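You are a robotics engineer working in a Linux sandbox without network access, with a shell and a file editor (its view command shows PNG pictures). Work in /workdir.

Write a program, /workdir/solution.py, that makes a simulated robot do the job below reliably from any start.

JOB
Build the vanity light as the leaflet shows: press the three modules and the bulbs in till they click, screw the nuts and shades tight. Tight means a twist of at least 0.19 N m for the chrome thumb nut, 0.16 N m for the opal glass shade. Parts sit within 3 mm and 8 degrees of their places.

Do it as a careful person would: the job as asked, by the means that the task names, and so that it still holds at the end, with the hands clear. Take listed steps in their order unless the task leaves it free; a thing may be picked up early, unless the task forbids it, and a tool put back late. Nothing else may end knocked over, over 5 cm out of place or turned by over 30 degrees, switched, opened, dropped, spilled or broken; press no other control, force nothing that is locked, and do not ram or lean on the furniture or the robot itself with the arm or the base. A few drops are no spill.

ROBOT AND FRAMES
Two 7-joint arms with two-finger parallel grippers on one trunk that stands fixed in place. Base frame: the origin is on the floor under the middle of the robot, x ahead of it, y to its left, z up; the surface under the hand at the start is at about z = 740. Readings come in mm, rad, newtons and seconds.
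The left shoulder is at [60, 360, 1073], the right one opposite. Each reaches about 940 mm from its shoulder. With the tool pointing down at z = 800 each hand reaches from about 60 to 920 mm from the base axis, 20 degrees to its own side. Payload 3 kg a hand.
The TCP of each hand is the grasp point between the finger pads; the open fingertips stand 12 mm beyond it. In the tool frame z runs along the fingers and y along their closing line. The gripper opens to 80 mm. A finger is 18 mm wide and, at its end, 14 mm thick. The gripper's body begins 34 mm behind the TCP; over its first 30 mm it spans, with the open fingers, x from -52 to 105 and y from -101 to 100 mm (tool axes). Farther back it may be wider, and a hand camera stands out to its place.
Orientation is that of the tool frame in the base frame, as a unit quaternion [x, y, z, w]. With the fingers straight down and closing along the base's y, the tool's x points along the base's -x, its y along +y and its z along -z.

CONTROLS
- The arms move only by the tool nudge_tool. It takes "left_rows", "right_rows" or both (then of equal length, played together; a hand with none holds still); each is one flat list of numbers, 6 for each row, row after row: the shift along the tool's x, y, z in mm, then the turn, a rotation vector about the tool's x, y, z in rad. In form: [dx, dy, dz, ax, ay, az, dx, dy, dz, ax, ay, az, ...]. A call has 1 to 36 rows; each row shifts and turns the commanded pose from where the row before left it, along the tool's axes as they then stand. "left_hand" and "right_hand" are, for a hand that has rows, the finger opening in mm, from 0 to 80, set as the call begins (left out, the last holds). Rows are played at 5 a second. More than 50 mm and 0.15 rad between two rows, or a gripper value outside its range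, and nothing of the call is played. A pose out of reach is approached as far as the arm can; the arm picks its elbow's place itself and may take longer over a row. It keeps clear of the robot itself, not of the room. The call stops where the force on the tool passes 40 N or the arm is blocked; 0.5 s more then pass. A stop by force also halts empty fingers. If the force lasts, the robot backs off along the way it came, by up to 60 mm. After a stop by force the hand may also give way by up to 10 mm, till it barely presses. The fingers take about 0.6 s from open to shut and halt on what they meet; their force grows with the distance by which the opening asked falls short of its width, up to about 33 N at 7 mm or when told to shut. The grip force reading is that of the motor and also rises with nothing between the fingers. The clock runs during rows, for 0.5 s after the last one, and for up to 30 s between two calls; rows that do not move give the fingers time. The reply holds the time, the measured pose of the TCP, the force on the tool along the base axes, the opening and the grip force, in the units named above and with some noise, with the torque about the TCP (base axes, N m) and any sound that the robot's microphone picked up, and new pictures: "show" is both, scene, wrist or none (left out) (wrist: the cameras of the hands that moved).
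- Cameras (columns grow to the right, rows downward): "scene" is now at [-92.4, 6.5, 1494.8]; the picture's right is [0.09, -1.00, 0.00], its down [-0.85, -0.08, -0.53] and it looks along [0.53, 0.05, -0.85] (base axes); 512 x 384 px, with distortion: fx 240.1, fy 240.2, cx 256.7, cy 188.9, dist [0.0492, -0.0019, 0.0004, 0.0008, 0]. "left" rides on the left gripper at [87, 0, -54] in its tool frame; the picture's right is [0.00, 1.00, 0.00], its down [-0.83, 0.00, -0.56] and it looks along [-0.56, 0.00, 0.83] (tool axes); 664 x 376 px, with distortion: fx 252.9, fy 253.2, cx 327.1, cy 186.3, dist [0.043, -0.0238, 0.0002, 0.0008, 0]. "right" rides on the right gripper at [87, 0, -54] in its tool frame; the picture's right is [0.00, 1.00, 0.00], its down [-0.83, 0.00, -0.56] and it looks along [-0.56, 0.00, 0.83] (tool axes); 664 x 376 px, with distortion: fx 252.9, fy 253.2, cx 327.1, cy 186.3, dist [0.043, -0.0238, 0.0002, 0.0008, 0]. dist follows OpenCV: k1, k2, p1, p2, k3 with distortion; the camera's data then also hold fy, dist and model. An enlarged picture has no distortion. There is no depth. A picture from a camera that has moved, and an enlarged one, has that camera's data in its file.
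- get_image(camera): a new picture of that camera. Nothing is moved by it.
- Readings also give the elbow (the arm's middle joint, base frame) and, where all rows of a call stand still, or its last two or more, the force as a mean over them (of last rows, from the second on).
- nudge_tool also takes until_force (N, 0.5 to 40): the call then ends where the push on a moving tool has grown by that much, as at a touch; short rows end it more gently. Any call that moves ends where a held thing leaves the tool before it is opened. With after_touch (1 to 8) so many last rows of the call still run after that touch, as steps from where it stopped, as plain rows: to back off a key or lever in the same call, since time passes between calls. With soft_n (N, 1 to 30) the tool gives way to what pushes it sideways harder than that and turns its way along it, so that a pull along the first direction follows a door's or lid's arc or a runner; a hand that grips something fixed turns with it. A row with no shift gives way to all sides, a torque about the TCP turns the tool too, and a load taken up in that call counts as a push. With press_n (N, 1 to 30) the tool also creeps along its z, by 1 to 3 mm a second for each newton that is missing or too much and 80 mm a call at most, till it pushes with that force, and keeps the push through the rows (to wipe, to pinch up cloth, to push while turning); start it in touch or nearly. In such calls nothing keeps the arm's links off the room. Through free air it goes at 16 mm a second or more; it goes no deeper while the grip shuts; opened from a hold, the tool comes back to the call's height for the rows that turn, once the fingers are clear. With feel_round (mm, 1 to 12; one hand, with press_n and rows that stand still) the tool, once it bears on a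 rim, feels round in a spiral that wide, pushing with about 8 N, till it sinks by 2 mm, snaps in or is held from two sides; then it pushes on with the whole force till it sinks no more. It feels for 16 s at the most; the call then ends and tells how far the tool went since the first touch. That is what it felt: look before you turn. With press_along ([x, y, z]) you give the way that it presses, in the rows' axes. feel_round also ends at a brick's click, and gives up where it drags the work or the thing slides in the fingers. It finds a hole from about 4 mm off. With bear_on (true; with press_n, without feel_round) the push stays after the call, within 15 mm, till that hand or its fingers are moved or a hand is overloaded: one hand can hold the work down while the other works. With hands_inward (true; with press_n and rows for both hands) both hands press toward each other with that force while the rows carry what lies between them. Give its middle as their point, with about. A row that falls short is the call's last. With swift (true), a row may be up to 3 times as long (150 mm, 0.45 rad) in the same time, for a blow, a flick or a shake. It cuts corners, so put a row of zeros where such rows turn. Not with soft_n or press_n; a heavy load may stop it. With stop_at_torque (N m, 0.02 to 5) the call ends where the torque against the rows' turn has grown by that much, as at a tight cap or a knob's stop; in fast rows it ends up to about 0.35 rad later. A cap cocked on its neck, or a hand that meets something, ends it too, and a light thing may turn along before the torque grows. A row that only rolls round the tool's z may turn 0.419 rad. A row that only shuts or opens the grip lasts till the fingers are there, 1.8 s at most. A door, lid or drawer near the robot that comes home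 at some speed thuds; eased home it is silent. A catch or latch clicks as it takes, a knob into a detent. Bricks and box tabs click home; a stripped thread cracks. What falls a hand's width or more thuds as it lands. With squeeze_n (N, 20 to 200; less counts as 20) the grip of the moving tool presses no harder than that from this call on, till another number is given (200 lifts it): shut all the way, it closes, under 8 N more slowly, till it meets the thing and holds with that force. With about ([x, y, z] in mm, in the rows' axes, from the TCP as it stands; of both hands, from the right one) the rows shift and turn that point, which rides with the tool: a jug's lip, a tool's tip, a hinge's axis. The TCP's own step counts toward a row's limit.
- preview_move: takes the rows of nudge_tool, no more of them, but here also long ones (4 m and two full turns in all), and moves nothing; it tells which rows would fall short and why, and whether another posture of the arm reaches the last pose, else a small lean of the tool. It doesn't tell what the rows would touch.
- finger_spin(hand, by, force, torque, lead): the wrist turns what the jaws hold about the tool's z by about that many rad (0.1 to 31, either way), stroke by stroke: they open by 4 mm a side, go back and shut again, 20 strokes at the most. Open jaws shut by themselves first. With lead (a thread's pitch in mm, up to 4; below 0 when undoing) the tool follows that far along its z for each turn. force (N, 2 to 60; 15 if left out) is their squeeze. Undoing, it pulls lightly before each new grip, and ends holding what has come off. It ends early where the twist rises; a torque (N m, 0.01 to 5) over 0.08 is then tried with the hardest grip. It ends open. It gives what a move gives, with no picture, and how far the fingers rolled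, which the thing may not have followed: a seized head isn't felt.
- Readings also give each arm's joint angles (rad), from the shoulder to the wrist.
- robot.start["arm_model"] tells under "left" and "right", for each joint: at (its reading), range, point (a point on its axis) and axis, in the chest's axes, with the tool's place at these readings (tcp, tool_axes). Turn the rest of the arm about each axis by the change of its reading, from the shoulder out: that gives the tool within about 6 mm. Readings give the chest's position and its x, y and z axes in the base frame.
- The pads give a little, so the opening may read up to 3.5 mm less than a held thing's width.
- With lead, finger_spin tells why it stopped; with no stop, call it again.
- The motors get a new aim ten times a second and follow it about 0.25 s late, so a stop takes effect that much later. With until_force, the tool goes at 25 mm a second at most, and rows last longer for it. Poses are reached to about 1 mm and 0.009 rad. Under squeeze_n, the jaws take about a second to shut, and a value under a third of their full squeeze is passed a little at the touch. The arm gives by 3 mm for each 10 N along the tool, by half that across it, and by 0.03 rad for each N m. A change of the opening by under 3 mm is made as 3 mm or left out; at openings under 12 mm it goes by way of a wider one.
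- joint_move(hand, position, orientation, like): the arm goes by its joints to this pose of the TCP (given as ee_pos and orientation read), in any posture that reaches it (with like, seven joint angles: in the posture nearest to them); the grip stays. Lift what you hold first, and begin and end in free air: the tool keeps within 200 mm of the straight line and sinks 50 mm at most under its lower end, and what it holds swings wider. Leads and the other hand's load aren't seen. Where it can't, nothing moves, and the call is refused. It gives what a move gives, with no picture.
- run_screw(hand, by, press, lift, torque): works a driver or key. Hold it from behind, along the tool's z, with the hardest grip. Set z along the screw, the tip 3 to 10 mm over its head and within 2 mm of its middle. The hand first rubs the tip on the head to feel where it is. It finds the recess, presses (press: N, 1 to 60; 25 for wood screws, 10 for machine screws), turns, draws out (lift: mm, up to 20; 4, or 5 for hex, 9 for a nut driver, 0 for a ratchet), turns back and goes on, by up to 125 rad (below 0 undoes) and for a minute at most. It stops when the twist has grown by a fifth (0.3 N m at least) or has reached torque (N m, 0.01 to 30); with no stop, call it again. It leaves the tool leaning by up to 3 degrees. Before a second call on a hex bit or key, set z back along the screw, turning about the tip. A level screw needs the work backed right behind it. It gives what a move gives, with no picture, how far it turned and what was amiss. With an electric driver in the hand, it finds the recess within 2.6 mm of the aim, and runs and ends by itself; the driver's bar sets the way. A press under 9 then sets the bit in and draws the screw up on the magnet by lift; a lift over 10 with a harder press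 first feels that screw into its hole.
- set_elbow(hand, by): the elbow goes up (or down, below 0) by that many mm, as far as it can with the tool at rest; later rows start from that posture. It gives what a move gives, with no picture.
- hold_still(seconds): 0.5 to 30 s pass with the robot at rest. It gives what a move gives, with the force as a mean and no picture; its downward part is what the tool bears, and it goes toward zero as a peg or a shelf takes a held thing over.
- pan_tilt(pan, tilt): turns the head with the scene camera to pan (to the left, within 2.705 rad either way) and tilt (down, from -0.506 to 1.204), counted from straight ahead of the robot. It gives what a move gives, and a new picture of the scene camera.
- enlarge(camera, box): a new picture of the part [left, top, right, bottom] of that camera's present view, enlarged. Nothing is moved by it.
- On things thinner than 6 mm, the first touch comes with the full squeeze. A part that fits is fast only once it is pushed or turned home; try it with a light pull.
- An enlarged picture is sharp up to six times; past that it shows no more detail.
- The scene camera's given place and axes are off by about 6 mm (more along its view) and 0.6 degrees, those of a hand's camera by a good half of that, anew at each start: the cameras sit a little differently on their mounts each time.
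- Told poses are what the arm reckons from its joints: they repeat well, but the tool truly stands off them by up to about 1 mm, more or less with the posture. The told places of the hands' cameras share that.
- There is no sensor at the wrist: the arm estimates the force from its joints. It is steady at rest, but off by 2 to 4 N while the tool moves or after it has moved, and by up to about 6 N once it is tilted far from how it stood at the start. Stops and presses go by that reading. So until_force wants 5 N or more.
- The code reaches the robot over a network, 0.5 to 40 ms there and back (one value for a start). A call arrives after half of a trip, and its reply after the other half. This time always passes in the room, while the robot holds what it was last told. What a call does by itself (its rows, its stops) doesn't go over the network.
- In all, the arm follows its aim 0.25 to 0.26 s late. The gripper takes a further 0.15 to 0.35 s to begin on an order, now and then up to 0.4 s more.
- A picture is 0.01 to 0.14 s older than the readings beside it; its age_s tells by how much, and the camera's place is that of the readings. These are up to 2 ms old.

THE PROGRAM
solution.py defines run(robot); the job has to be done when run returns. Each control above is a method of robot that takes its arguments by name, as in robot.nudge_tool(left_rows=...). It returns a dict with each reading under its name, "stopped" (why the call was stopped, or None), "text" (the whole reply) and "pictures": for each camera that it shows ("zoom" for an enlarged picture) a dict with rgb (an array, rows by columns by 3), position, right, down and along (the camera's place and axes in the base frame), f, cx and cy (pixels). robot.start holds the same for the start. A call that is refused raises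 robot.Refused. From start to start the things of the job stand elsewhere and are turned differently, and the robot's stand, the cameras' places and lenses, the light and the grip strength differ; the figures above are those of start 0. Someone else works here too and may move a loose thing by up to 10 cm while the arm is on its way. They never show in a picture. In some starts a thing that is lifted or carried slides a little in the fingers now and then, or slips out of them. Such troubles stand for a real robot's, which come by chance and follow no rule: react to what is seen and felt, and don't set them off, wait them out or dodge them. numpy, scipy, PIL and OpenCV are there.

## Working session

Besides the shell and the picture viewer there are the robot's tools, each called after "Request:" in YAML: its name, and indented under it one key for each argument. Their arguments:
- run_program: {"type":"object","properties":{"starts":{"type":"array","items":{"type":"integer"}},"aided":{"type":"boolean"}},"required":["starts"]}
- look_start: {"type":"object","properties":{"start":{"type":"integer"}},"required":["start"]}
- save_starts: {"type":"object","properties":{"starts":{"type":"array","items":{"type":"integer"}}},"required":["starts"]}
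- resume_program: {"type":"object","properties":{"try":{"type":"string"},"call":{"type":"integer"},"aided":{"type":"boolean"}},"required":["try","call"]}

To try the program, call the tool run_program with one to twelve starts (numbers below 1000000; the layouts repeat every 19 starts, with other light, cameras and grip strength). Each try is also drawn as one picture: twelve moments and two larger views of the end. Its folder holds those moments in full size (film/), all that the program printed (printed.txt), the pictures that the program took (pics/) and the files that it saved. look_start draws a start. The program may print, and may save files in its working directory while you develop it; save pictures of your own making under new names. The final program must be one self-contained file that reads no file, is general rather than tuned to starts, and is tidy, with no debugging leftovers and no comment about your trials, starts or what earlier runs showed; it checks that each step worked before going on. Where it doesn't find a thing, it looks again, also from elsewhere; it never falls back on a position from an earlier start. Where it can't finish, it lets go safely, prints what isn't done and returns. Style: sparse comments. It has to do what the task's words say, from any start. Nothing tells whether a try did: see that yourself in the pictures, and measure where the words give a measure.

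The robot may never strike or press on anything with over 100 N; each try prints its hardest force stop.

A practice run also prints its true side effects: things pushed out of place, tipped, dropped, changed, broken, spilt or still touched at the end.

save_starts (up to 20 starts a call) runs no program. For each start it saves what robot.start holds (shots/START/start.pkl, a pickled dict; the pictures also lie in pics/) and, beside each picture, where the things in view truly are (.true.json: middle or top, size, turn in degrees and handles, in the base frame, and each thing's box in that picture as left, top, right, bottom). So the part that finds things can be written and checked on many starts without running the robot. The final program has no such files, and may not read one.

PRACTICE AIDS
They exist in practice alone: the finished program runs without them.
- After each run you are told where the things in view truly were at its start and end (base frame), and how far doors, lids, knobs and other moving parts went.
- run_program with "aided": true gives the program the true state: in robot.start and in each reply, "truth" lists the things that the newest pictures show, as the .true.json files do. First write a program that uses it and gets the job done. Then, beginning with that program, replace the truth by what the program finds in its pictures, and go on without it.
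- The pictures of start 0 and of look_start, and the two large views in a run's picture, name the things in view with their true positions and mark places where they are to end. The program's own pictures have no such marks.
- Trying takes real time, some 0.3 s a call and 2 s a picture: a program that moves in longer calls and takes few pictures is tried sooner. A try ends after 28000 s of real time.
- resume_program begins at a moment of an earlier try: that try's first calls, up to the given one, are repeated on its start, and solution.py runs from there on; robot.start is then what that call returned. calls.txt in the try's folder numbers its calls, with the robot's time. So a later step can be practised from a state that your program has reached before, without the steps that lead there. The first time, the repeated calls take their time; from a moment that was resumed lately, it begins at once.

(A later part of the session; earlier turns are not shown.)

```bash
cd /workdir/dev; ls; wc -l p*.py; cat build.py; cat x4.py
```

```text
D
L
S
build.py
c1.py
data.py
e1.py
e10.py
e2.py
e3.py
e4.py
e5.py
e6.py
e7.py
e8.py
e9.py
ed.py
ev.py
left_cal0.npy
lib0.py
lib1.py
lib2.py
m1.py
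m2.py
mont.py
mounts.pkl
off.py
old
p0_head.py
p1_vision.py
p2_motion.py
p3_bench.py
p4_cell.py
p5_job.py
q.py
right_cal0.npy
see.py
seq.py
show.py
t1.py
t10.py
t11.py
t12.py
t13.py
t14.py
t15.py
t16.py
t17.py
t18.py
t19.py
t2.py
t20.py
t21.py
t22.py
t23.py
t24.py
t25.py
t3.py
t4.py
t5.py
t6.py
t7.py
t8.py
t9.py
v0.py
v026
v031
v035
v036
vis.py
wrap.py
x1.py
x2.py
x3.py
x4.py
   58 p0_head.py
  515 p1_vision.py
  298 p2_motion.py
  173 p3_bench.py
  432 p4_cell.py
  271 p5_job.py
 1747 total
#!/usr/bin/env python3
"""build.py final | dev [only=a,b] [resume=path] [extra=file]"""
import sys,pickle,base64,os
os.chdir('/workdir/dev')
src=''.join(open(f).read() for f in ('p0_head.py','p1_vision.py','p2_motion.py','p3_bench.py','p4_cell.py','p5_job.py'))
if sys.argv[1]=='dev':
    o=dict(a.split('=') for a in sys.argv[2:])
    src+=open('wrap.py').read()+f"\nONLY={o.get('only','').split(',') if 'only' in o else None}\n"
    src+="RESUME=%r\n"%(base64.b64encode(pickle.load(open(o['resume'],'rb'))).decode() if 'resume' in o else None)
    if 'extra' in o: src+=open(o['extra']).read()
open('/workdir/solution.py','w').write(src); compile(src,'s','exec'); print(len(src.splitlines()),'lines')

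def EXTRA(job):
    SIDE=Form("nut","side",(26,16,26),"grey",(lathe((-8,13),(8,13),axis=1),))
    FORMS['nut'].append(SIDE) if 0 else None
    job.survey()
    globals()['share_inside_']=share_inside
    nut=min(job.bench.of_kind('nut'),key=lambda t:min(span(t.pos,a.shoulder+(400,0,0)) for a in job.arms))
    arm=min(job.arms,key=lambda a:span(nut.pos,a.shoulder))
    nut=job.sight(arm,'nut',nut.pos,0)
    def truth():
        u=true('nut',nut.pos); log('PRINT truth',u); return u
    for stage in range(4):
        relief=job.bench.relief(without=nut)
        plans=sorted(job.grips(nut,relief,[arm],ANY_TURN if not nut.form.period else (-90,),(25,),-4,max(nut.pos[2]+5,TABLE+16.5)),key=lambda p:-p.worth-20*(abs(wrap(p.grip.yaw))<50))
        plan=plans[0]; load=Load.taken(nut,plan.grip)
        place=next(job.places(arm,load,plan.grip,-52,plan.opening,relief))
        globals()['share_inside']=lambda *a:1
        try: job.pick(nut,plan)
        except Trouble as e:
            log('PRINT',e); job.pick(nut,plan)
        globals()['share_inside']=share_inside_
        form=FORMS['nut'][0] if stage%2 else SIDE
        job.put_down(arm,[place],Thing(form,place.pos,place.yaw+90)); nut=job.bench.things[-1]
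        log('PRINT expected',nut.pos,nut.yaw)
        job.look(arm,nut.pos,190,2,place.yaw); u=truth()
        nut.pos=at_height(u['centre'],nut.pos[2])
        if stage<3:
            job.look(arm,nut.pos,190,2,place.yaw+60,30)
            job.look(arm,nut.pos,190,2,0,leans=FROM_ABOVE[1:])
            job.look(arm,nut.pos,380,1.3,0)
            if not stage%2: job.look(arm,nut.pos,140,4,place.yaw,30,FROM_ASIDE)
            truth()
    job.steps=lambda:[]
```

```bash
cd /workdir/dev; cat p0_head.py p1_vision.py
```

```text
"""Builds the vanity light: modules, cover, thumb nuts, seal rings, bulbs, shades.

Lengths are in mm and angles in degrees, in the robot's base frame.
"""
import math
from contextlib import suppress
from dataclasses import dataclass, replace
from functools import cached_property, partial
from itertools import combinations, islice, product

import cv2
import numpy as np
from scipy.optimize import least_squares
from scipy.spatial.transform import Rotation

TABLE = 740.0
UP = np.array([0.0, 0.0, 1.0])


class Trouble(Exception):
    """A step did not go as it should."""


class NoWay(Trouble):
    """An arm cannot get where it is wanted."""


def turn(vector):
    return Rotation.from_rotvec(np.radians(vector)).as_matrix()


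def twist(matrix):
    return np.degrees(Rotation.from_matrix(matrix).as_rotvec())


def heading(yaw):
    return np.array([math.cos(math.radians(yaw)), math.sin(math.radians(yaw)), 0.0])


def bearing(vector):
    return math.degrees(math.atan2(vector[1], vector[0]))


def wrap(angle, period=360.0):
    return (angle + period / 2) % period - period / 2


def span(a, b):
    return math.hypot(a[0] - b[0], a[1] - b[1])


def at_height(point, z):
    return np.array([point[0], point[1], z], float)


def ramp(value, low, high):
    return np.clip((value - low) / (high - low), 0, 1)


# ---------------------------------------------------------------- shapes

def block(xs, ys, zs):
    return np.array([(x, y, z) for x in xs for y in ys for z in zs], float)


def solid(xs, ys, zs, pitch=14.0):
    return block(*(np.linspace(a, b, math.ceil(abs(b - a) / pitch) + 1) for a, b in (xs, ys, zs)))


def box(length, width, height):
    return block((-length / 2, length / 2), (-width / 2, width / 2), (-height / 2, height / 2))


def lathe(*profile, axis=2):
    """Points on a body of revolution, from (place along the axis, radius) pairs."""
    a = np.linspace(0, 2 * np.pi, 36, endpoint=False)
    rings = [np.c_[r * np.cos(a), r * np.sin(a), np.full(a.size, h)] for h, r in profile]
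    return np.roll(np.vstack(rings), axis - 2, axis=1)


@dataclass(frozen=True, eq=False)
class Form:
    """One way in which a part rests on the table, with its x along its length."""
    kind: str
    rest: str
    size: tuple
    colour: str
    pieces: tuple
    period: float = 180.0
    lift: float = 0.0
    headings: tuple = (0,)

    @cached_property
    def body(self):
        if self.period:
            return solid(*((-s / 2, s / 2) for s in self.size))
        return lathe(*((z, self.size[0] / 2) for z in (-self.size[2] / 2, self.size[2] / 2)))


MODULES = {"dimmer": (44, 30, 20), "fuse": (34, 16, 20), "terminal": (30, 24, 18)}
MODULE_PLACES = {"dimmer": 42.0, "fuse": -42.0, "terminal": -108.0}
STUDS = (-75.0, 75.0)
SOCKETS = (-150.0, 0.0, 150.0)
SOCKET_TOP = TABLE + 57
STUD_TOP = TABLE + 51
COVER_TOP = TABLE + 36

BULB = (lathe((-27.2, 2.5), (-24.3, 6.9), (-22, 7.85), (7, 7.85), axis=0),
        lathe((6.6, 8.45), (18.3, 8.45), axis=0),
        np.vstack([block((18, end), (-thick, thick), (-wide, wide))
                   for end, thick, wide in ((26.7, 2.35, 6), (26.7, 1.85, 6.5), (27.2, 1.85, 6))]))
GLASS = ((-42.5, 27), (31, 27), (37.5, 24.3))
COLLAR = ((37, 19.5), (42.5, 19.5))
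RING = lathe((-4, 22), (4, 22))
NUT_RIM = [points[points[:, 2] > low] for points, low in ((lathe((-7.5, 13), (3.5, 13), axis=1), 5),
                                                          (lathe((3, 11), (7, 10), axis=1), 5.6))]


def lid(length, width, height):
    return box(length, width, height)[1::2]


def module_forms(kind, colour, shape):
    length, width, height = MODULES[kind]
    sizes = {"flat": (length, width, height), "side": (length, height, width),
             "end": (width, height, length)}
    return [Form(kind, rest, size, colour, (shape(*size),), headings=(0, 45, 90, 135)) for rest, size in sizes.items()]


FORMS = {
    "base": [Form("base", "flat", (440, 70, 6), "white", (box(440, 70, 6),))],
    "lamp": [Form("lamp", "flat", (440, 70, 6), "grey",
                  (np.vstack([lid(440, 70, 6), block((-210, 210), (-28, 28), (33,))]),))],
    "cover": [Form("cover", "flat", (420, 56, 30), "grey", (lid(420, 56, 30),))],
    "shade": [Form("shade", "side", (85, 54, 54), "pale", (lathe(*GLASS, axis=0), lathe(*COLLAR, axis=0)),
                   headings=(0, 180)),
              Form("shade", "flat", (54, 54, 85), "pale", (lathe(*[(-h, r) for h, r in GLASS]),), 0)],
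    "bulb": [Form("bulb", "side", (54, 16.6, 16.6), "bulb", BULB, headings=(0, 180))],
    "ring": [Form("ring", "flat", (44, 44, 8), "black", (RING,), 0, lift) for lift in (9, 0)],
    "terminal": module_forms("terminal", "blue", box),
    "fuse": module_forms("fuse", "red", box),
    "dimmer": module_forms("dimmer", "grey", lid),
    "nut": [Form("nut", "flat", (26, 26, 16), "grey", (lathe((5, 11), (7, 8)),), 0),
            Form("nut", "upturned", (26, 26, 16), "grey", (lathe((8, 12)),), 0),
            Form("nut", "side", (26, 16, 26), "grey", NUT_RIM, headings=range(0, 360, 45))],
}
COUNTS = {"shade": 3, "bulb": 3, "ring": 3, "nut": 2}


@dataclass(eq=False)
class Thing:
    form: Form
    pos: np.ndarray
    yaw: float
    score: float = 0.0
    face_up: bool = True
    failures: int = 0

    @property
    def kind(self):
        return self.form.kind

    @property
    def top(self):
        return self.pos[2] + self.form.size[2] / 2

    def body(self, margin=0.0):
        grown = 1 + 2 * margin / np.array(self.form.size)
        return self.form.body * grown @ turn([0, 0, self.yaw]).T + self.pos

    def point(self, along, z):
        return at_height(self.pos + along * heading(self.yaw), z)

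    def covers(self, point, margin=0.0):
        local = np.abs((np.asarray(point) - self.pos) @ turn([0, 0, self.yaw]))
        return bool(np.all(local[:2] < np.array(self.form.size[:2]) / 2 + margin))


# ---------------------------------------------------------------- pictures

CELL = 2.0
CORNER = np.array([100.0, -800.0])
GRID = (500, 800)


def cell_of(points):
    return (np.asarray(points)[..., :2] - CORNER) / CELL


def cell_place(i, j, z):
    return np.array([CORNER[0] + i * CELL, CORNER[1] + j * CELL, z])


def sample(image, pixels):
    uv = np.asarray(pixels, np.float32).reshape(-1, pixels.shape[-2], 2)
    return cv2.remap(image, uv, None, cv2.INTER_LINEAR).reshape(pixels.shape[:-1])


def hull(pixels):
    return cv2.convexHull(np.asarray(pixels, np.float32))


class View:
    """A picture with its camera, and its colours taken relative to the green table."""

    def __init__(self, picture, mount, green=None):
        u, _, vt = np.linalg.svd(np.c_[picture["right"], picture["down"], picture["along"]])
        self.told = np.array(picture["position"], float), u @ vt
        self.f = float(picture["f"])
        self.centre = np.array([picture["cx"], picture["cy"]], float)
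        self.remount(mount)
        rgb = cv2.GaussianBlur(picture["rgb"].astype(np.float32), (0, 0), 0.7)
        r, g, b = np.moveaxis(np.log(rgb + 4), 2, 0)
        tones = np.dstack([r - g, b - g, g])
        if green is None:
            table = (tones[..., 0] < -0.15) & (tones[..., 1] < -0.05) & (tones[..., 1] > -0.5)
        else:
            table = np.abs(tones[..., :2] - green[:2]).max(2) < 0.09
        self.green = np.median(tones[table], 0) if table.mean() > 0.05 or green is None else green
        self.red, self.blue, self.light = np.moveaxis(tones - self.green, 2, 0)
        self.glaring = np.float32(rgb.min(2) > 222)
        self.valid = np.zeros(g.shape, np.float32)
        self.valid[2:-2, 2:-2] = 1
        self.maps = {}

    def remount(self, mount):
        position, axes = self.told
        self.eye = position + axes @ mount[:3]
        self.axes = axes @ turn(mount[3:])

    def pixel(self, points):
        d = (points - self.eye) @ self.axes
        return d[..., :2] / np.maximum(d[..., 2:], 1) * self.f + self.centre

    def ground(self, pixels, z):
        xy = (np.asarray(pixels, float) - self.centre) / self.f
        rays = xy @ self.axes[:, :2].T + self.axes[:, 2]
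        return self.eye + rays * (z - self.eye[2]) / np.minimum(rays[..., 2:], -0.05)

    def scale(self, point):
        return self.f / max((point - self.eye) @ self.axes[:, 2], 1)

    def fill(self, image, points, value):
        polygon = hull(np.clip(self.pixel(points), -5000, 5000))
        cv2.fillConvexPoly(image, polygon.round().astype(np.int32), value)

    def hide(self, points):
        self.fill(self.valid, points, 0)

    def map(self, name):
        """How well each pixel fits a colour, from 0 to 1."""
        if name not in self.maps:
            self.maps[name] = self.paint(name).astype(np.float32)
        return self.maps[name]

    def paint(self, name):
        r, b, light = self.red, self.blue, self.light
        if name == "table":
            return ramp(np.hypot(r, b), 0.24, 0.08)
        if name == "grey":
            return ramp(r, 0.08, 0.27) * ramp(r, 0.62, 0.48) * ramp(b, -0.15, -0.03) * ramp(b, 0.45, 0.32)
        if name == "white":
            return self.map("grey") * ramp(light, -0.3, 0.0)
        if name == "bright":
            return self.map("grey") * ramp(light, -0.4, 0.8)
        if name == "pale":
            return ramp(r, 0.05, 0.2) * ramp(r, 0.62, 0.48) * ramp(b, -0.2, -0.08) * ramp(b, 0.45, 0.32)
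        if name == "yellow":
            return ramp(b, 0.15, -0.35) * ramp(r, 0.2, 0.3)
        if name == "bulb":
            return (ramp(r, 0.07, 0.25) * ramp(r, 0.8, 0.68) * ramp(b, 0.45, 0.32) * ramp(light, -0.6, -0.3)
                    * (1 - self.map("oak")))
        if name == "black":
            return np.maximum(self.map("grey") * ramp(light, -0.05, -0.35), ramp(light, -0.85, -1.2))
        if name == "oak":
            return ramp(r, 0.42, 0.54) * ramp(r, 1.0, 0.85) * ramp(b, -0.03, -0.13) * ramp(light, 0.55, 0.3)
        if name == "red":
            glare = ramp(r, 0.46, 0.6) * ramp(b, -0.06, 0.02) * ramp(light, -0.3, 0.0)
            return np.maximum(ramp(r, 0.3, 0.75) * ramp(b + 0.2 * r, 0.0, 0.12) * ramp(light, 0.1, -0.2), glare)
        return np.maximum(ramp(b - r, 0.12, 0.4), ramp(b - 0.3 * r, 0.06, 0.18) * ramp(light, -0.2, 0.1))

    def flat(self, image, z):
        """The image as it falls on the plane at height z, on the map's grid."""
        h, w = image.shape
        pixels = np.float32([(0, 0), (w, 0), (w, h / 2), (0, h / 2)])
        places = self.ground(pixels, z)
        warp = cv2.getPerspectiveTransform(pixels, np.float32(cell_of(places)[:, ::-1]))
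        blur = 0.35 * CELL * self.scale(places.mean(0))
        return cv2.warpPerspective(cv2.GaussianBlur(image, (0, 0), blur), warp, GRID[::-1])


def outline(view, pieces, rotation, origin, spacing):
    """Points on the silhouette of a union of convex pieces, with their normals in the picture."""
    pixels = [view.pixel(piece @ rotation.T + origin).astype(np.float32) for piece in pieces]
    orders = [cv2.convexHull(p, returnPoints=False).ravel() for p in pixels]
    points, normals = [], []
    for k, (piece, uv, order) in enumerate(zip(pieces, pixels, orders)):
        a, b = piece[order], piece[np.roll(order, -1)]
        edges = uv[np.roll(order, -1)] - uv[order]
        lengths = np.linalg.norm(edges, axis=1) + 1e-6
        ends = np.cumsum(lengths)
        steps = np.arange(spacing / 2, ends[-1], max(spacing, ends[-1] / 400))
        e = np.searchsorted(ends, steps)
        share = ((ends[e] - steps) / lengths[e])[:, None]
        on = a[e] * share + b[e] * (1 - share)
        normal = np.c_[edges[e, 1], -edges[e, 0]] / lengths[e, None]
        free = np.ones(len(on), bool)
        for m, other in enumerate(pixels):
            if m != k:
                probes = view.pixel(on @ rotation.T + origin) + normal
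                polygon = other[orders[m]]
                free &= [cv2.pointPolygonTest(polygon, (float(u), float(v)), False) < 0 for u, v in probes]
        points.append(on[free])
        normals.append(normal[free])
    return np.vstack(points), np.vstack(normals)


def fit(view, shapes, place, guess, bands, slack=10.0):
    """Moves silhouettes onto the edges of their colours.

    shapes are (colour, pieces) pairs; place(parameters) gives their rotation and origin.
    Returns the parameters and, for each shape, the shares of its edge that fit and that show.
    """
    x = np.array(guess, float)
    prior = np.diag(0.3 / np.broadcast_to(slack, x.shape))
    for band in bands:
        rotation, origin = place(x)
        rows, misses, shares = [], [], []
        for colour, pieces in shapes:
            scale = view.scale(pieces[0].mean(0) @ rotation.T + origin)
            reach = max(band * scale, 3.0)
            points, normals = outline(view, pieces, rotation, origin, max(2.0, scale))
            uv = view.pixel(points @ rotation.T + origin)
            probes = uv[:, None] + normals[:, None] * np.linspace(-reach, reach, 16)[:, None]
            seen = sample(view.valid, probes).min(1) > 0.5
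            profile = sample(view.map(colour), probes)
            inside, outside = profile[:, :8].max(1), profile[:, 8:].min(1)
            contrast = np.clip(inside - outside, 0, 1) * seen
            profile[:, :8] = np.maximum.accumulate(profile[:, 7::-1], 1)[:, ::-1]
            profile[:, 8:] = np.minimum.accumulate(profile[:, 8:], 1)
            level = (profile - outside[:, None]) / np.maximum(inside - outside, 0.05)[:, None]
            miss = (2 * np.clip(level, 0, 1).mean(1) - 1) * reach * 16 / 15 / scale
            weight = contrast ** 2 / np.sqrt(1 + (3 * miss * scale / reach) ** 2)
            slopes = []
            for step in np.eye(x.size) * 0.1:
                moved, shifted = place(x + step)
                slopes.append(((view.pixel(points @ moved.T + shifted) - uv) * normals).sum(1) / 0.1 / scale)
            rows.append(np.array(slopes).T * weight[:, None])
            misses.append(miss * weight)
            good = contrast * ramp(np.abs(miss) * scale / reach, 0.8, 0.3)
            shares.append((good.sum() / max(seen.sum(), 1), seen.mean()))
        x += np.linalg.lstsq(np.vstack(rows + [prior]),
                             np.concatenate(misses + [prior @ (guess - x)]), rcond=None)[0]
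    return x, np.array(shares)


def share_inside(view, colour, pieces, rotation, origin, but=()):
    mask = np.zeros(view.valid.shape, np.uint8)
    for group, value in ((pieces, 1), (but, 0)):
        for piece in group:
            view.fill(mask, piece @ rotation.T + origin, value)
    inside = (mask > 0) & (view.valid > 0)
    return float(view.map(colour)[inside].mean()) if inside.any() else 0.0


def resting(z):
    return lambda x: (turn([0, 0, x[2]]), np.array([x[0], x[1], z]))


def settle(view, form, pos, yaw, bands=(8, 6, 5, 3, 3, 2, 1.5, 1.2)):
    """Fits a form that rests near pos and judges how well the picture bears it out."""
    z = TABLE + form.lift + form.size[2] / 2
    x, shares = fit(view, [(form.colour, form.pieces)], resting(z), [pos[0], pos[1], yaw], bands, (10, 10, 30))
    rotation, origin = resting(z)(x)
    points, normals = outline(view, form.pieces, rotation, origin, 2.0)
    around = view.pixel(points @ rotation.T + origin) + normals * 5 * view.scale(origin)
    on_table = sample(view.map("table"), around).sum() / max(sample(view.valid, around).sum(), 1)

    def inside(colour, *pieces):
        return share_inside(view, colour, pieces, rotation, origin)

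    if form.kind == "base":
        filled = inside("white", block((-215, -180), (-30, 30), (3,)), block((180, 215), (-30, 30), (3,)))
        filled *= ramp(inside("white", block((-170, 170), (-15, 15), (3,))), 0.6, 0.4)
    elif form.kind == "ring":
        filled = ramp(inside("black", *form.pieces), 0.4, 0.6) * ramp(inside("black", lathe((0, 8))), 0.85, 0.6)
        filled *= 1 if (inside("oak", lathe((-4, 28))) > 0.03) == (form.lift > 0) else 0.75
    elif form.kind == "bulb":
        filled = inside("bulb", *form.pieces) / max(on_table, 0.6)
        filled *= ramp(inside("yellow", BULB[0] * (0.8, 0.7, 0.7)) - inside("yellow", BULB[1] * (1, 0.7, 0.7)), 0, 0.15)
    elif form.kind == "shade" and form.rest == "side":
        glass = form.pieces[0] * (0.96, 0.9, 0.9)
        blotches = share_inside(view, "table", [glass], rotation, origin, [form.pieces[1] * (1, 1.15, 1.15)])
        filled = inside("pale", glass) * (0.5 + 0.5 * ramp(blotches, 0.03, 0.005))
    elif form.kind == "dimmer":
        filled = inside("grey", *form.pieces) * ramp(inside("black", *form.pieces), 0.25, 0.55)
    elif form.rest == "upturned":
        face = sample(view.light, view.pixel(np.array([lathe((8, r)) for r in range(5, 11)]) + origin))
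        filled = inside("grey", *form.pieces) * ramp(np.ptp(face, axis=0).mean(), 0.45, 0.25)
    elif form.kind == "nut":
        filled = inside("grey", *form.pieces) * ramp(inside("black", *form.pieces), 0.8, 0.5)
    else:
        filled = ramp(inside(form.colour, *form.pieces), 0.25, 0.65)
    whole = ramp(shares[0, 1], *((0.3, 0.8) if form.size[0] > 200 else (0.55, 0.95)))
    return Thing(form, origin, wrap(x[2]), float(shares[0, 0] * filled * whole * ramp(on_table, 0.15, 0.4)))


def stencil(form, yaw):
    """The cells that a form fills, and those around it."""
    length, width = np.array(form.size[:2]) * (0.85 if form.kind in ("nut", "bulb") else 1)
    n = int(math.hypot(length, width) / 2 / CELL) + 7
    i, j = np.mgrid[-n:n + 1, -n:n + 1] * CELL
    c, s, _ = heading(yaw)
    u, v = np.abs(i * c + j * s), np.abs(j * c - i * s)
    out = np.maximum(u - length / 2, v - width / 2) if form.period else np.hypot(u, v) - length / 2
    inner, outer = out < -1, (out > 3) & (out < 11)
    if form.kind in ("base", "ring"):
        hole = (u < 172) & (v < 22) if form.kind == "base" else np.hypot(u, v) < 12
        inner, outer = inner & ~hole, outer | hole
    return [np.float32(m / m.sum()) for m in (inner, outer)]


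def detect(view, kind):
    """Things of one kind that the view shows, best first."""
    forms = FORMS[kind]
    first = forms[0]
    z = TABLE + first.lift + first.size[2] * (1 if kind in ("cover", "base", "lamp", "nut", "dimmer") else 0.5)
    valid = view.flat(view.valid, z)
    colour = view.flat(view.map(first.colour) * view.valid, z)
    if colour.sum() < 20:
        return []
    j0, i0, w, h = cv2.boundingRect(np.uint8(valid > 0.5))
    valid, colour = valid[i0:i0 + h, j0:j0 + w], colour[i0:i0 + h, j0:j0 + w]
    yaws = np.arange(0, 180, 3 if first.size[0] > 200 else 20) if first.period else [0]
    scores = []
    for yaw in yaws:
        (inner, seen), (outer, around) = [
            [cv2.filter2D(image, -1, k, borderType=cv2.BORDER_CONSTANT) for image in (colour, valid)]
            for k in stencil(first, yaw)]
        scores.append(inner / np.maximum(seen, 0.8) - outer / np.maximum(around, 0.3))
    best, which = np.max(scores, 0), np.argmax(scores, 0)
    found = []
    for _ in range(2 * COUNTS.get(kind, 1) + 2):
        i, j = np.unravel_index(best.argmax(), best.shape)
        if best[i, j] < 0.25:
            break
        cv2.circle(best, (int(j), int(i)), int(max(first.size[0] * 0.6, 22) / CELL), 0, -1)
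        pos, yaw = cell_place(i0 + i, j0 + j, z), yaws[which[i, j]]
        tries = [settle(view, form, pos, yaw + extra) for form in forms for extra in form.headings]
        thing = max(tries, key=lambda t: t.score)
        if thing.score > 0.35 and all(span(thing.pos, t.pos) > 12 for t in found):
            found.append(thing)
    return sorted(found, key=lambda t: -t.score)


def find_disc(view, guess, reach=9.0):
    """The white top of the socket near guess, or None."""
    disc = lathe((0, 11.5))
    steps = np.arange(-reach, reach + 0.1, 1.5)
    centres = guess + block(steps, steps, (0,))
    inner, outer = (view.pixel(centres[:, None] + disc * k) for k in (0.85, 1.12))
    white = view.map("bright") * view.valid
    start = centres[np.argmax((sample(white, inner) - sample(white, outer)).mean(1))]
    x, shares = fit(view, [("bright", (disc,))], lambda x: (np.eye(3), at_height(x, guess[2])),
                    start[:2], (2, 1.5, 1, 0.8))
    return at_height(x, guess[2]) if shares[0, 0] > 0.25 and shares[0, 1] > 0.7 else None


def find_sockets(view, lamp, sockets, along, reach):
    """The lamp as the tops of its open sockets place it, most exactly at along; or None."""
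    discs = [(u, find_disc(view, lamp.point(u, SOCKET_TOP), reach)) for u in sockets]
    discs = [(u, disc) for u, disc in discs if disc is not None]
    for count in range(len(discs), min(2, len(sockets)) - 1, -1):
        for some in combinations(discs, count):
            yaw = bearing(some[-1][1] - some[0][1]) if count > 1 else lamp.yaw
            middles = np.array([disc - u * heading(yaw) for u, disc in some])
            if np.ptp(middles, axis=0).max() < 2:
                middle = np.average(middles, 0, [1 / (abs(u - along) + 40) for u, _ in some])
                return replace(lamp, pos=at_height(middle, lamp.pos[2]), yaw=yaw)
    return None


def calibrate(views, base):
    """The camera's true seat on the hand and the base's place, from the socket tops in several views."""
    x = np.r_[np.zeros(6), base.pos[:2], base.yaw, 0]

    def socket(x, along):
        return at_height(x[6:8], SOCKET_TOP + x[9]) + along * heading(x[8])

    def misses(x, sights):
        out = [x[:3] / 30, x[3:6] / 3, [x[9] / 3]]
        for view in views:
            view.remount(x[:6])
        for view, along, pixel in sights:
            out.append((view.ground(pixel, SOCKET_TOP + x[9]) - socket(x, along))[:2])
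        return np.concatenate(out)

    for reach in (15, 4.5, 3):
        discs = [(view, along, find_disc(view, socket(x, along), reach)) for view in views for along in SOCKETS]
        sights = [(view, along, view.pixel(disc)) for view, along, disc in discs if disc is not None]
        x = least_squares(misses, x, args=(sights,), loss="soft_l1", f_scale=0.3).x
    errors = np.linalg.norm(misses(x, sights)[7:].reshape(-1, 2), axis=1)
    if (errors < 0.8).sum() < 8:
        raise Trouble("the sockets were not seen well enough to calibrate the camera")
    return x[:6], replace(base, pos=at_height(x[6:8], base.pos[2]), yaw=x[8])


def red_frame(views, base):
    """How much red the views show where the fuse's frame would be."""
    frame = [block((-20, 20), (-11, 11), (0,))]
    return sum(share_inside(view, "red", frame, turn([0, 0, base.yaw]), base.point(MODULE_PLACES["fuse"], TABLE + 12))
               for view in views)


def print_on(view, centre, across, up):
    """How much print stands out on a face."""
    u, v = np.meshgrid(np.linspace(-0.8, 0.8, 60), np.linspace(-0.6, 0.6, 24))
    light = sample(view.light, view.pixel(centre + u[..., None] * across + v[..., None] * up))
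    return np.percentile(light, 95) - np.percentile(light, 35)


def measure_bulb(view, pose, load):
    """A held bulb's middle, pitch and roll about the tool's x."""
    def place(x):
        return pose.axes @ turn([0, x[2], 0]) @ turn([x[3], 0, 0]), pose.world(np.array([x[0], x[4], x[1]]))

    def crispness(roll):
        rotation, origin = place(np.r_[x[:3], roll, x[4]])
        face = block((26.9,), np.linspace(-3, 3, 45), np.linspace(-5, 5, 40)).reshape(45, 40, 3)
        return np.sum(np.diff(sample(view.light, view.pixel(face @ rotation.T + origin)).mean(1)) ** 2)

    fits = [fit(view, [("bulb", BULB)], place, [load.offset[0], load.offset[2], 0, roll, 0],
                (3, 2, 1.5, 1, 0.7, 0.5), (3, 2, 4, 40, 1)) for roll in range(-75, 100, 30)]
    x, shares = max(fits, key=lambda f: f[1][0, 0])
    roll = max(x[3] + np.arange(-9, 9.1, 0.5), key=crispness)
    return np.array([x[0], 0, x[1]]), x[2], wrap(roll, 180), shares[0, 0]


def lean_of(view, top):
    """The bearing of the low side of a ring that hangs askew on a socket's top."""
    face = lathe((4, 16), (4, 20)) @ turn([0, 45, 0]).T + (6, 0, -2)
    return min(range(0, 360, 5),
               key=lambda yaw: sample(view.light, view.pixel(face @ turn([0, 0, yaw]).T + top)).mean())


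def changes(before, then, view, lamp, level):
    """The pixels in which a view of the lamp differs from an earlier one, taken when it stood at then."""
    points = view.ground(np.dstack(np.indices(view.valid.shape)[::-1]), level)
    earlier = before.pixel((points - lamp.pos) @ turn([0, 0, lamp.yaw - then.yaw]) + then.pos)
    changed = np.zeros(view.valid.shape, bool)
    for tone, slack in (("red", 0.1), ("blue", 0.1), ("light", 0.15)):
        old, new = sample(getattr(before, tone), earlier), getattr(view, tone)
        changed |= (new > cv2.dilate(old, None) + slack) | (new < cv2.erode(old, None) - slack)
    changed &= (view.valid > 0) & (sample(before.valid, earlier) > 0.9)
    return cv2.morphologyEx(np.uint8(changed), cv2.MORPH_OPEN, np.ones((3, 3), np.uint8))


def find_stray(view, changed, kind, level, within):
    """The part, resting at a level within some area, that best accounts for the changed pixels; or None."""
    count, labels = cv2.connectedComponents(cv2.dilate(changed, None, iterations=5))
    found = []
    for label in range(1, count):
        blob = np.zeros_like(changed)
        cv2.fillConvexPoly(blob, hull(np.argwhere(changed * (labels == label))[:, ::-1]).astype(np.int32), 1)
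        middle = np.argwhere(blob).mean(0)[::-1]
        for form in FORMS[kind]:
            for yaw in range(0, 180, 3 if form.size[0] > 200 else 15) if form.period else [0]:
                thing = Thing(form, view.ground(middle, level + form.size[2] / 2), yaw)
                if within(thing.pos):
                    shape = np.zeros_like(changed)
                    view.fill(shape, thing.body(), 1)
                    found.append(replace(thing, score=(shape & blob).sum() / (shape | blob).sum()))
    return max((thing for thing in found if thing.score > 0.3), key=lambda thing: thing.score, default=None)
```

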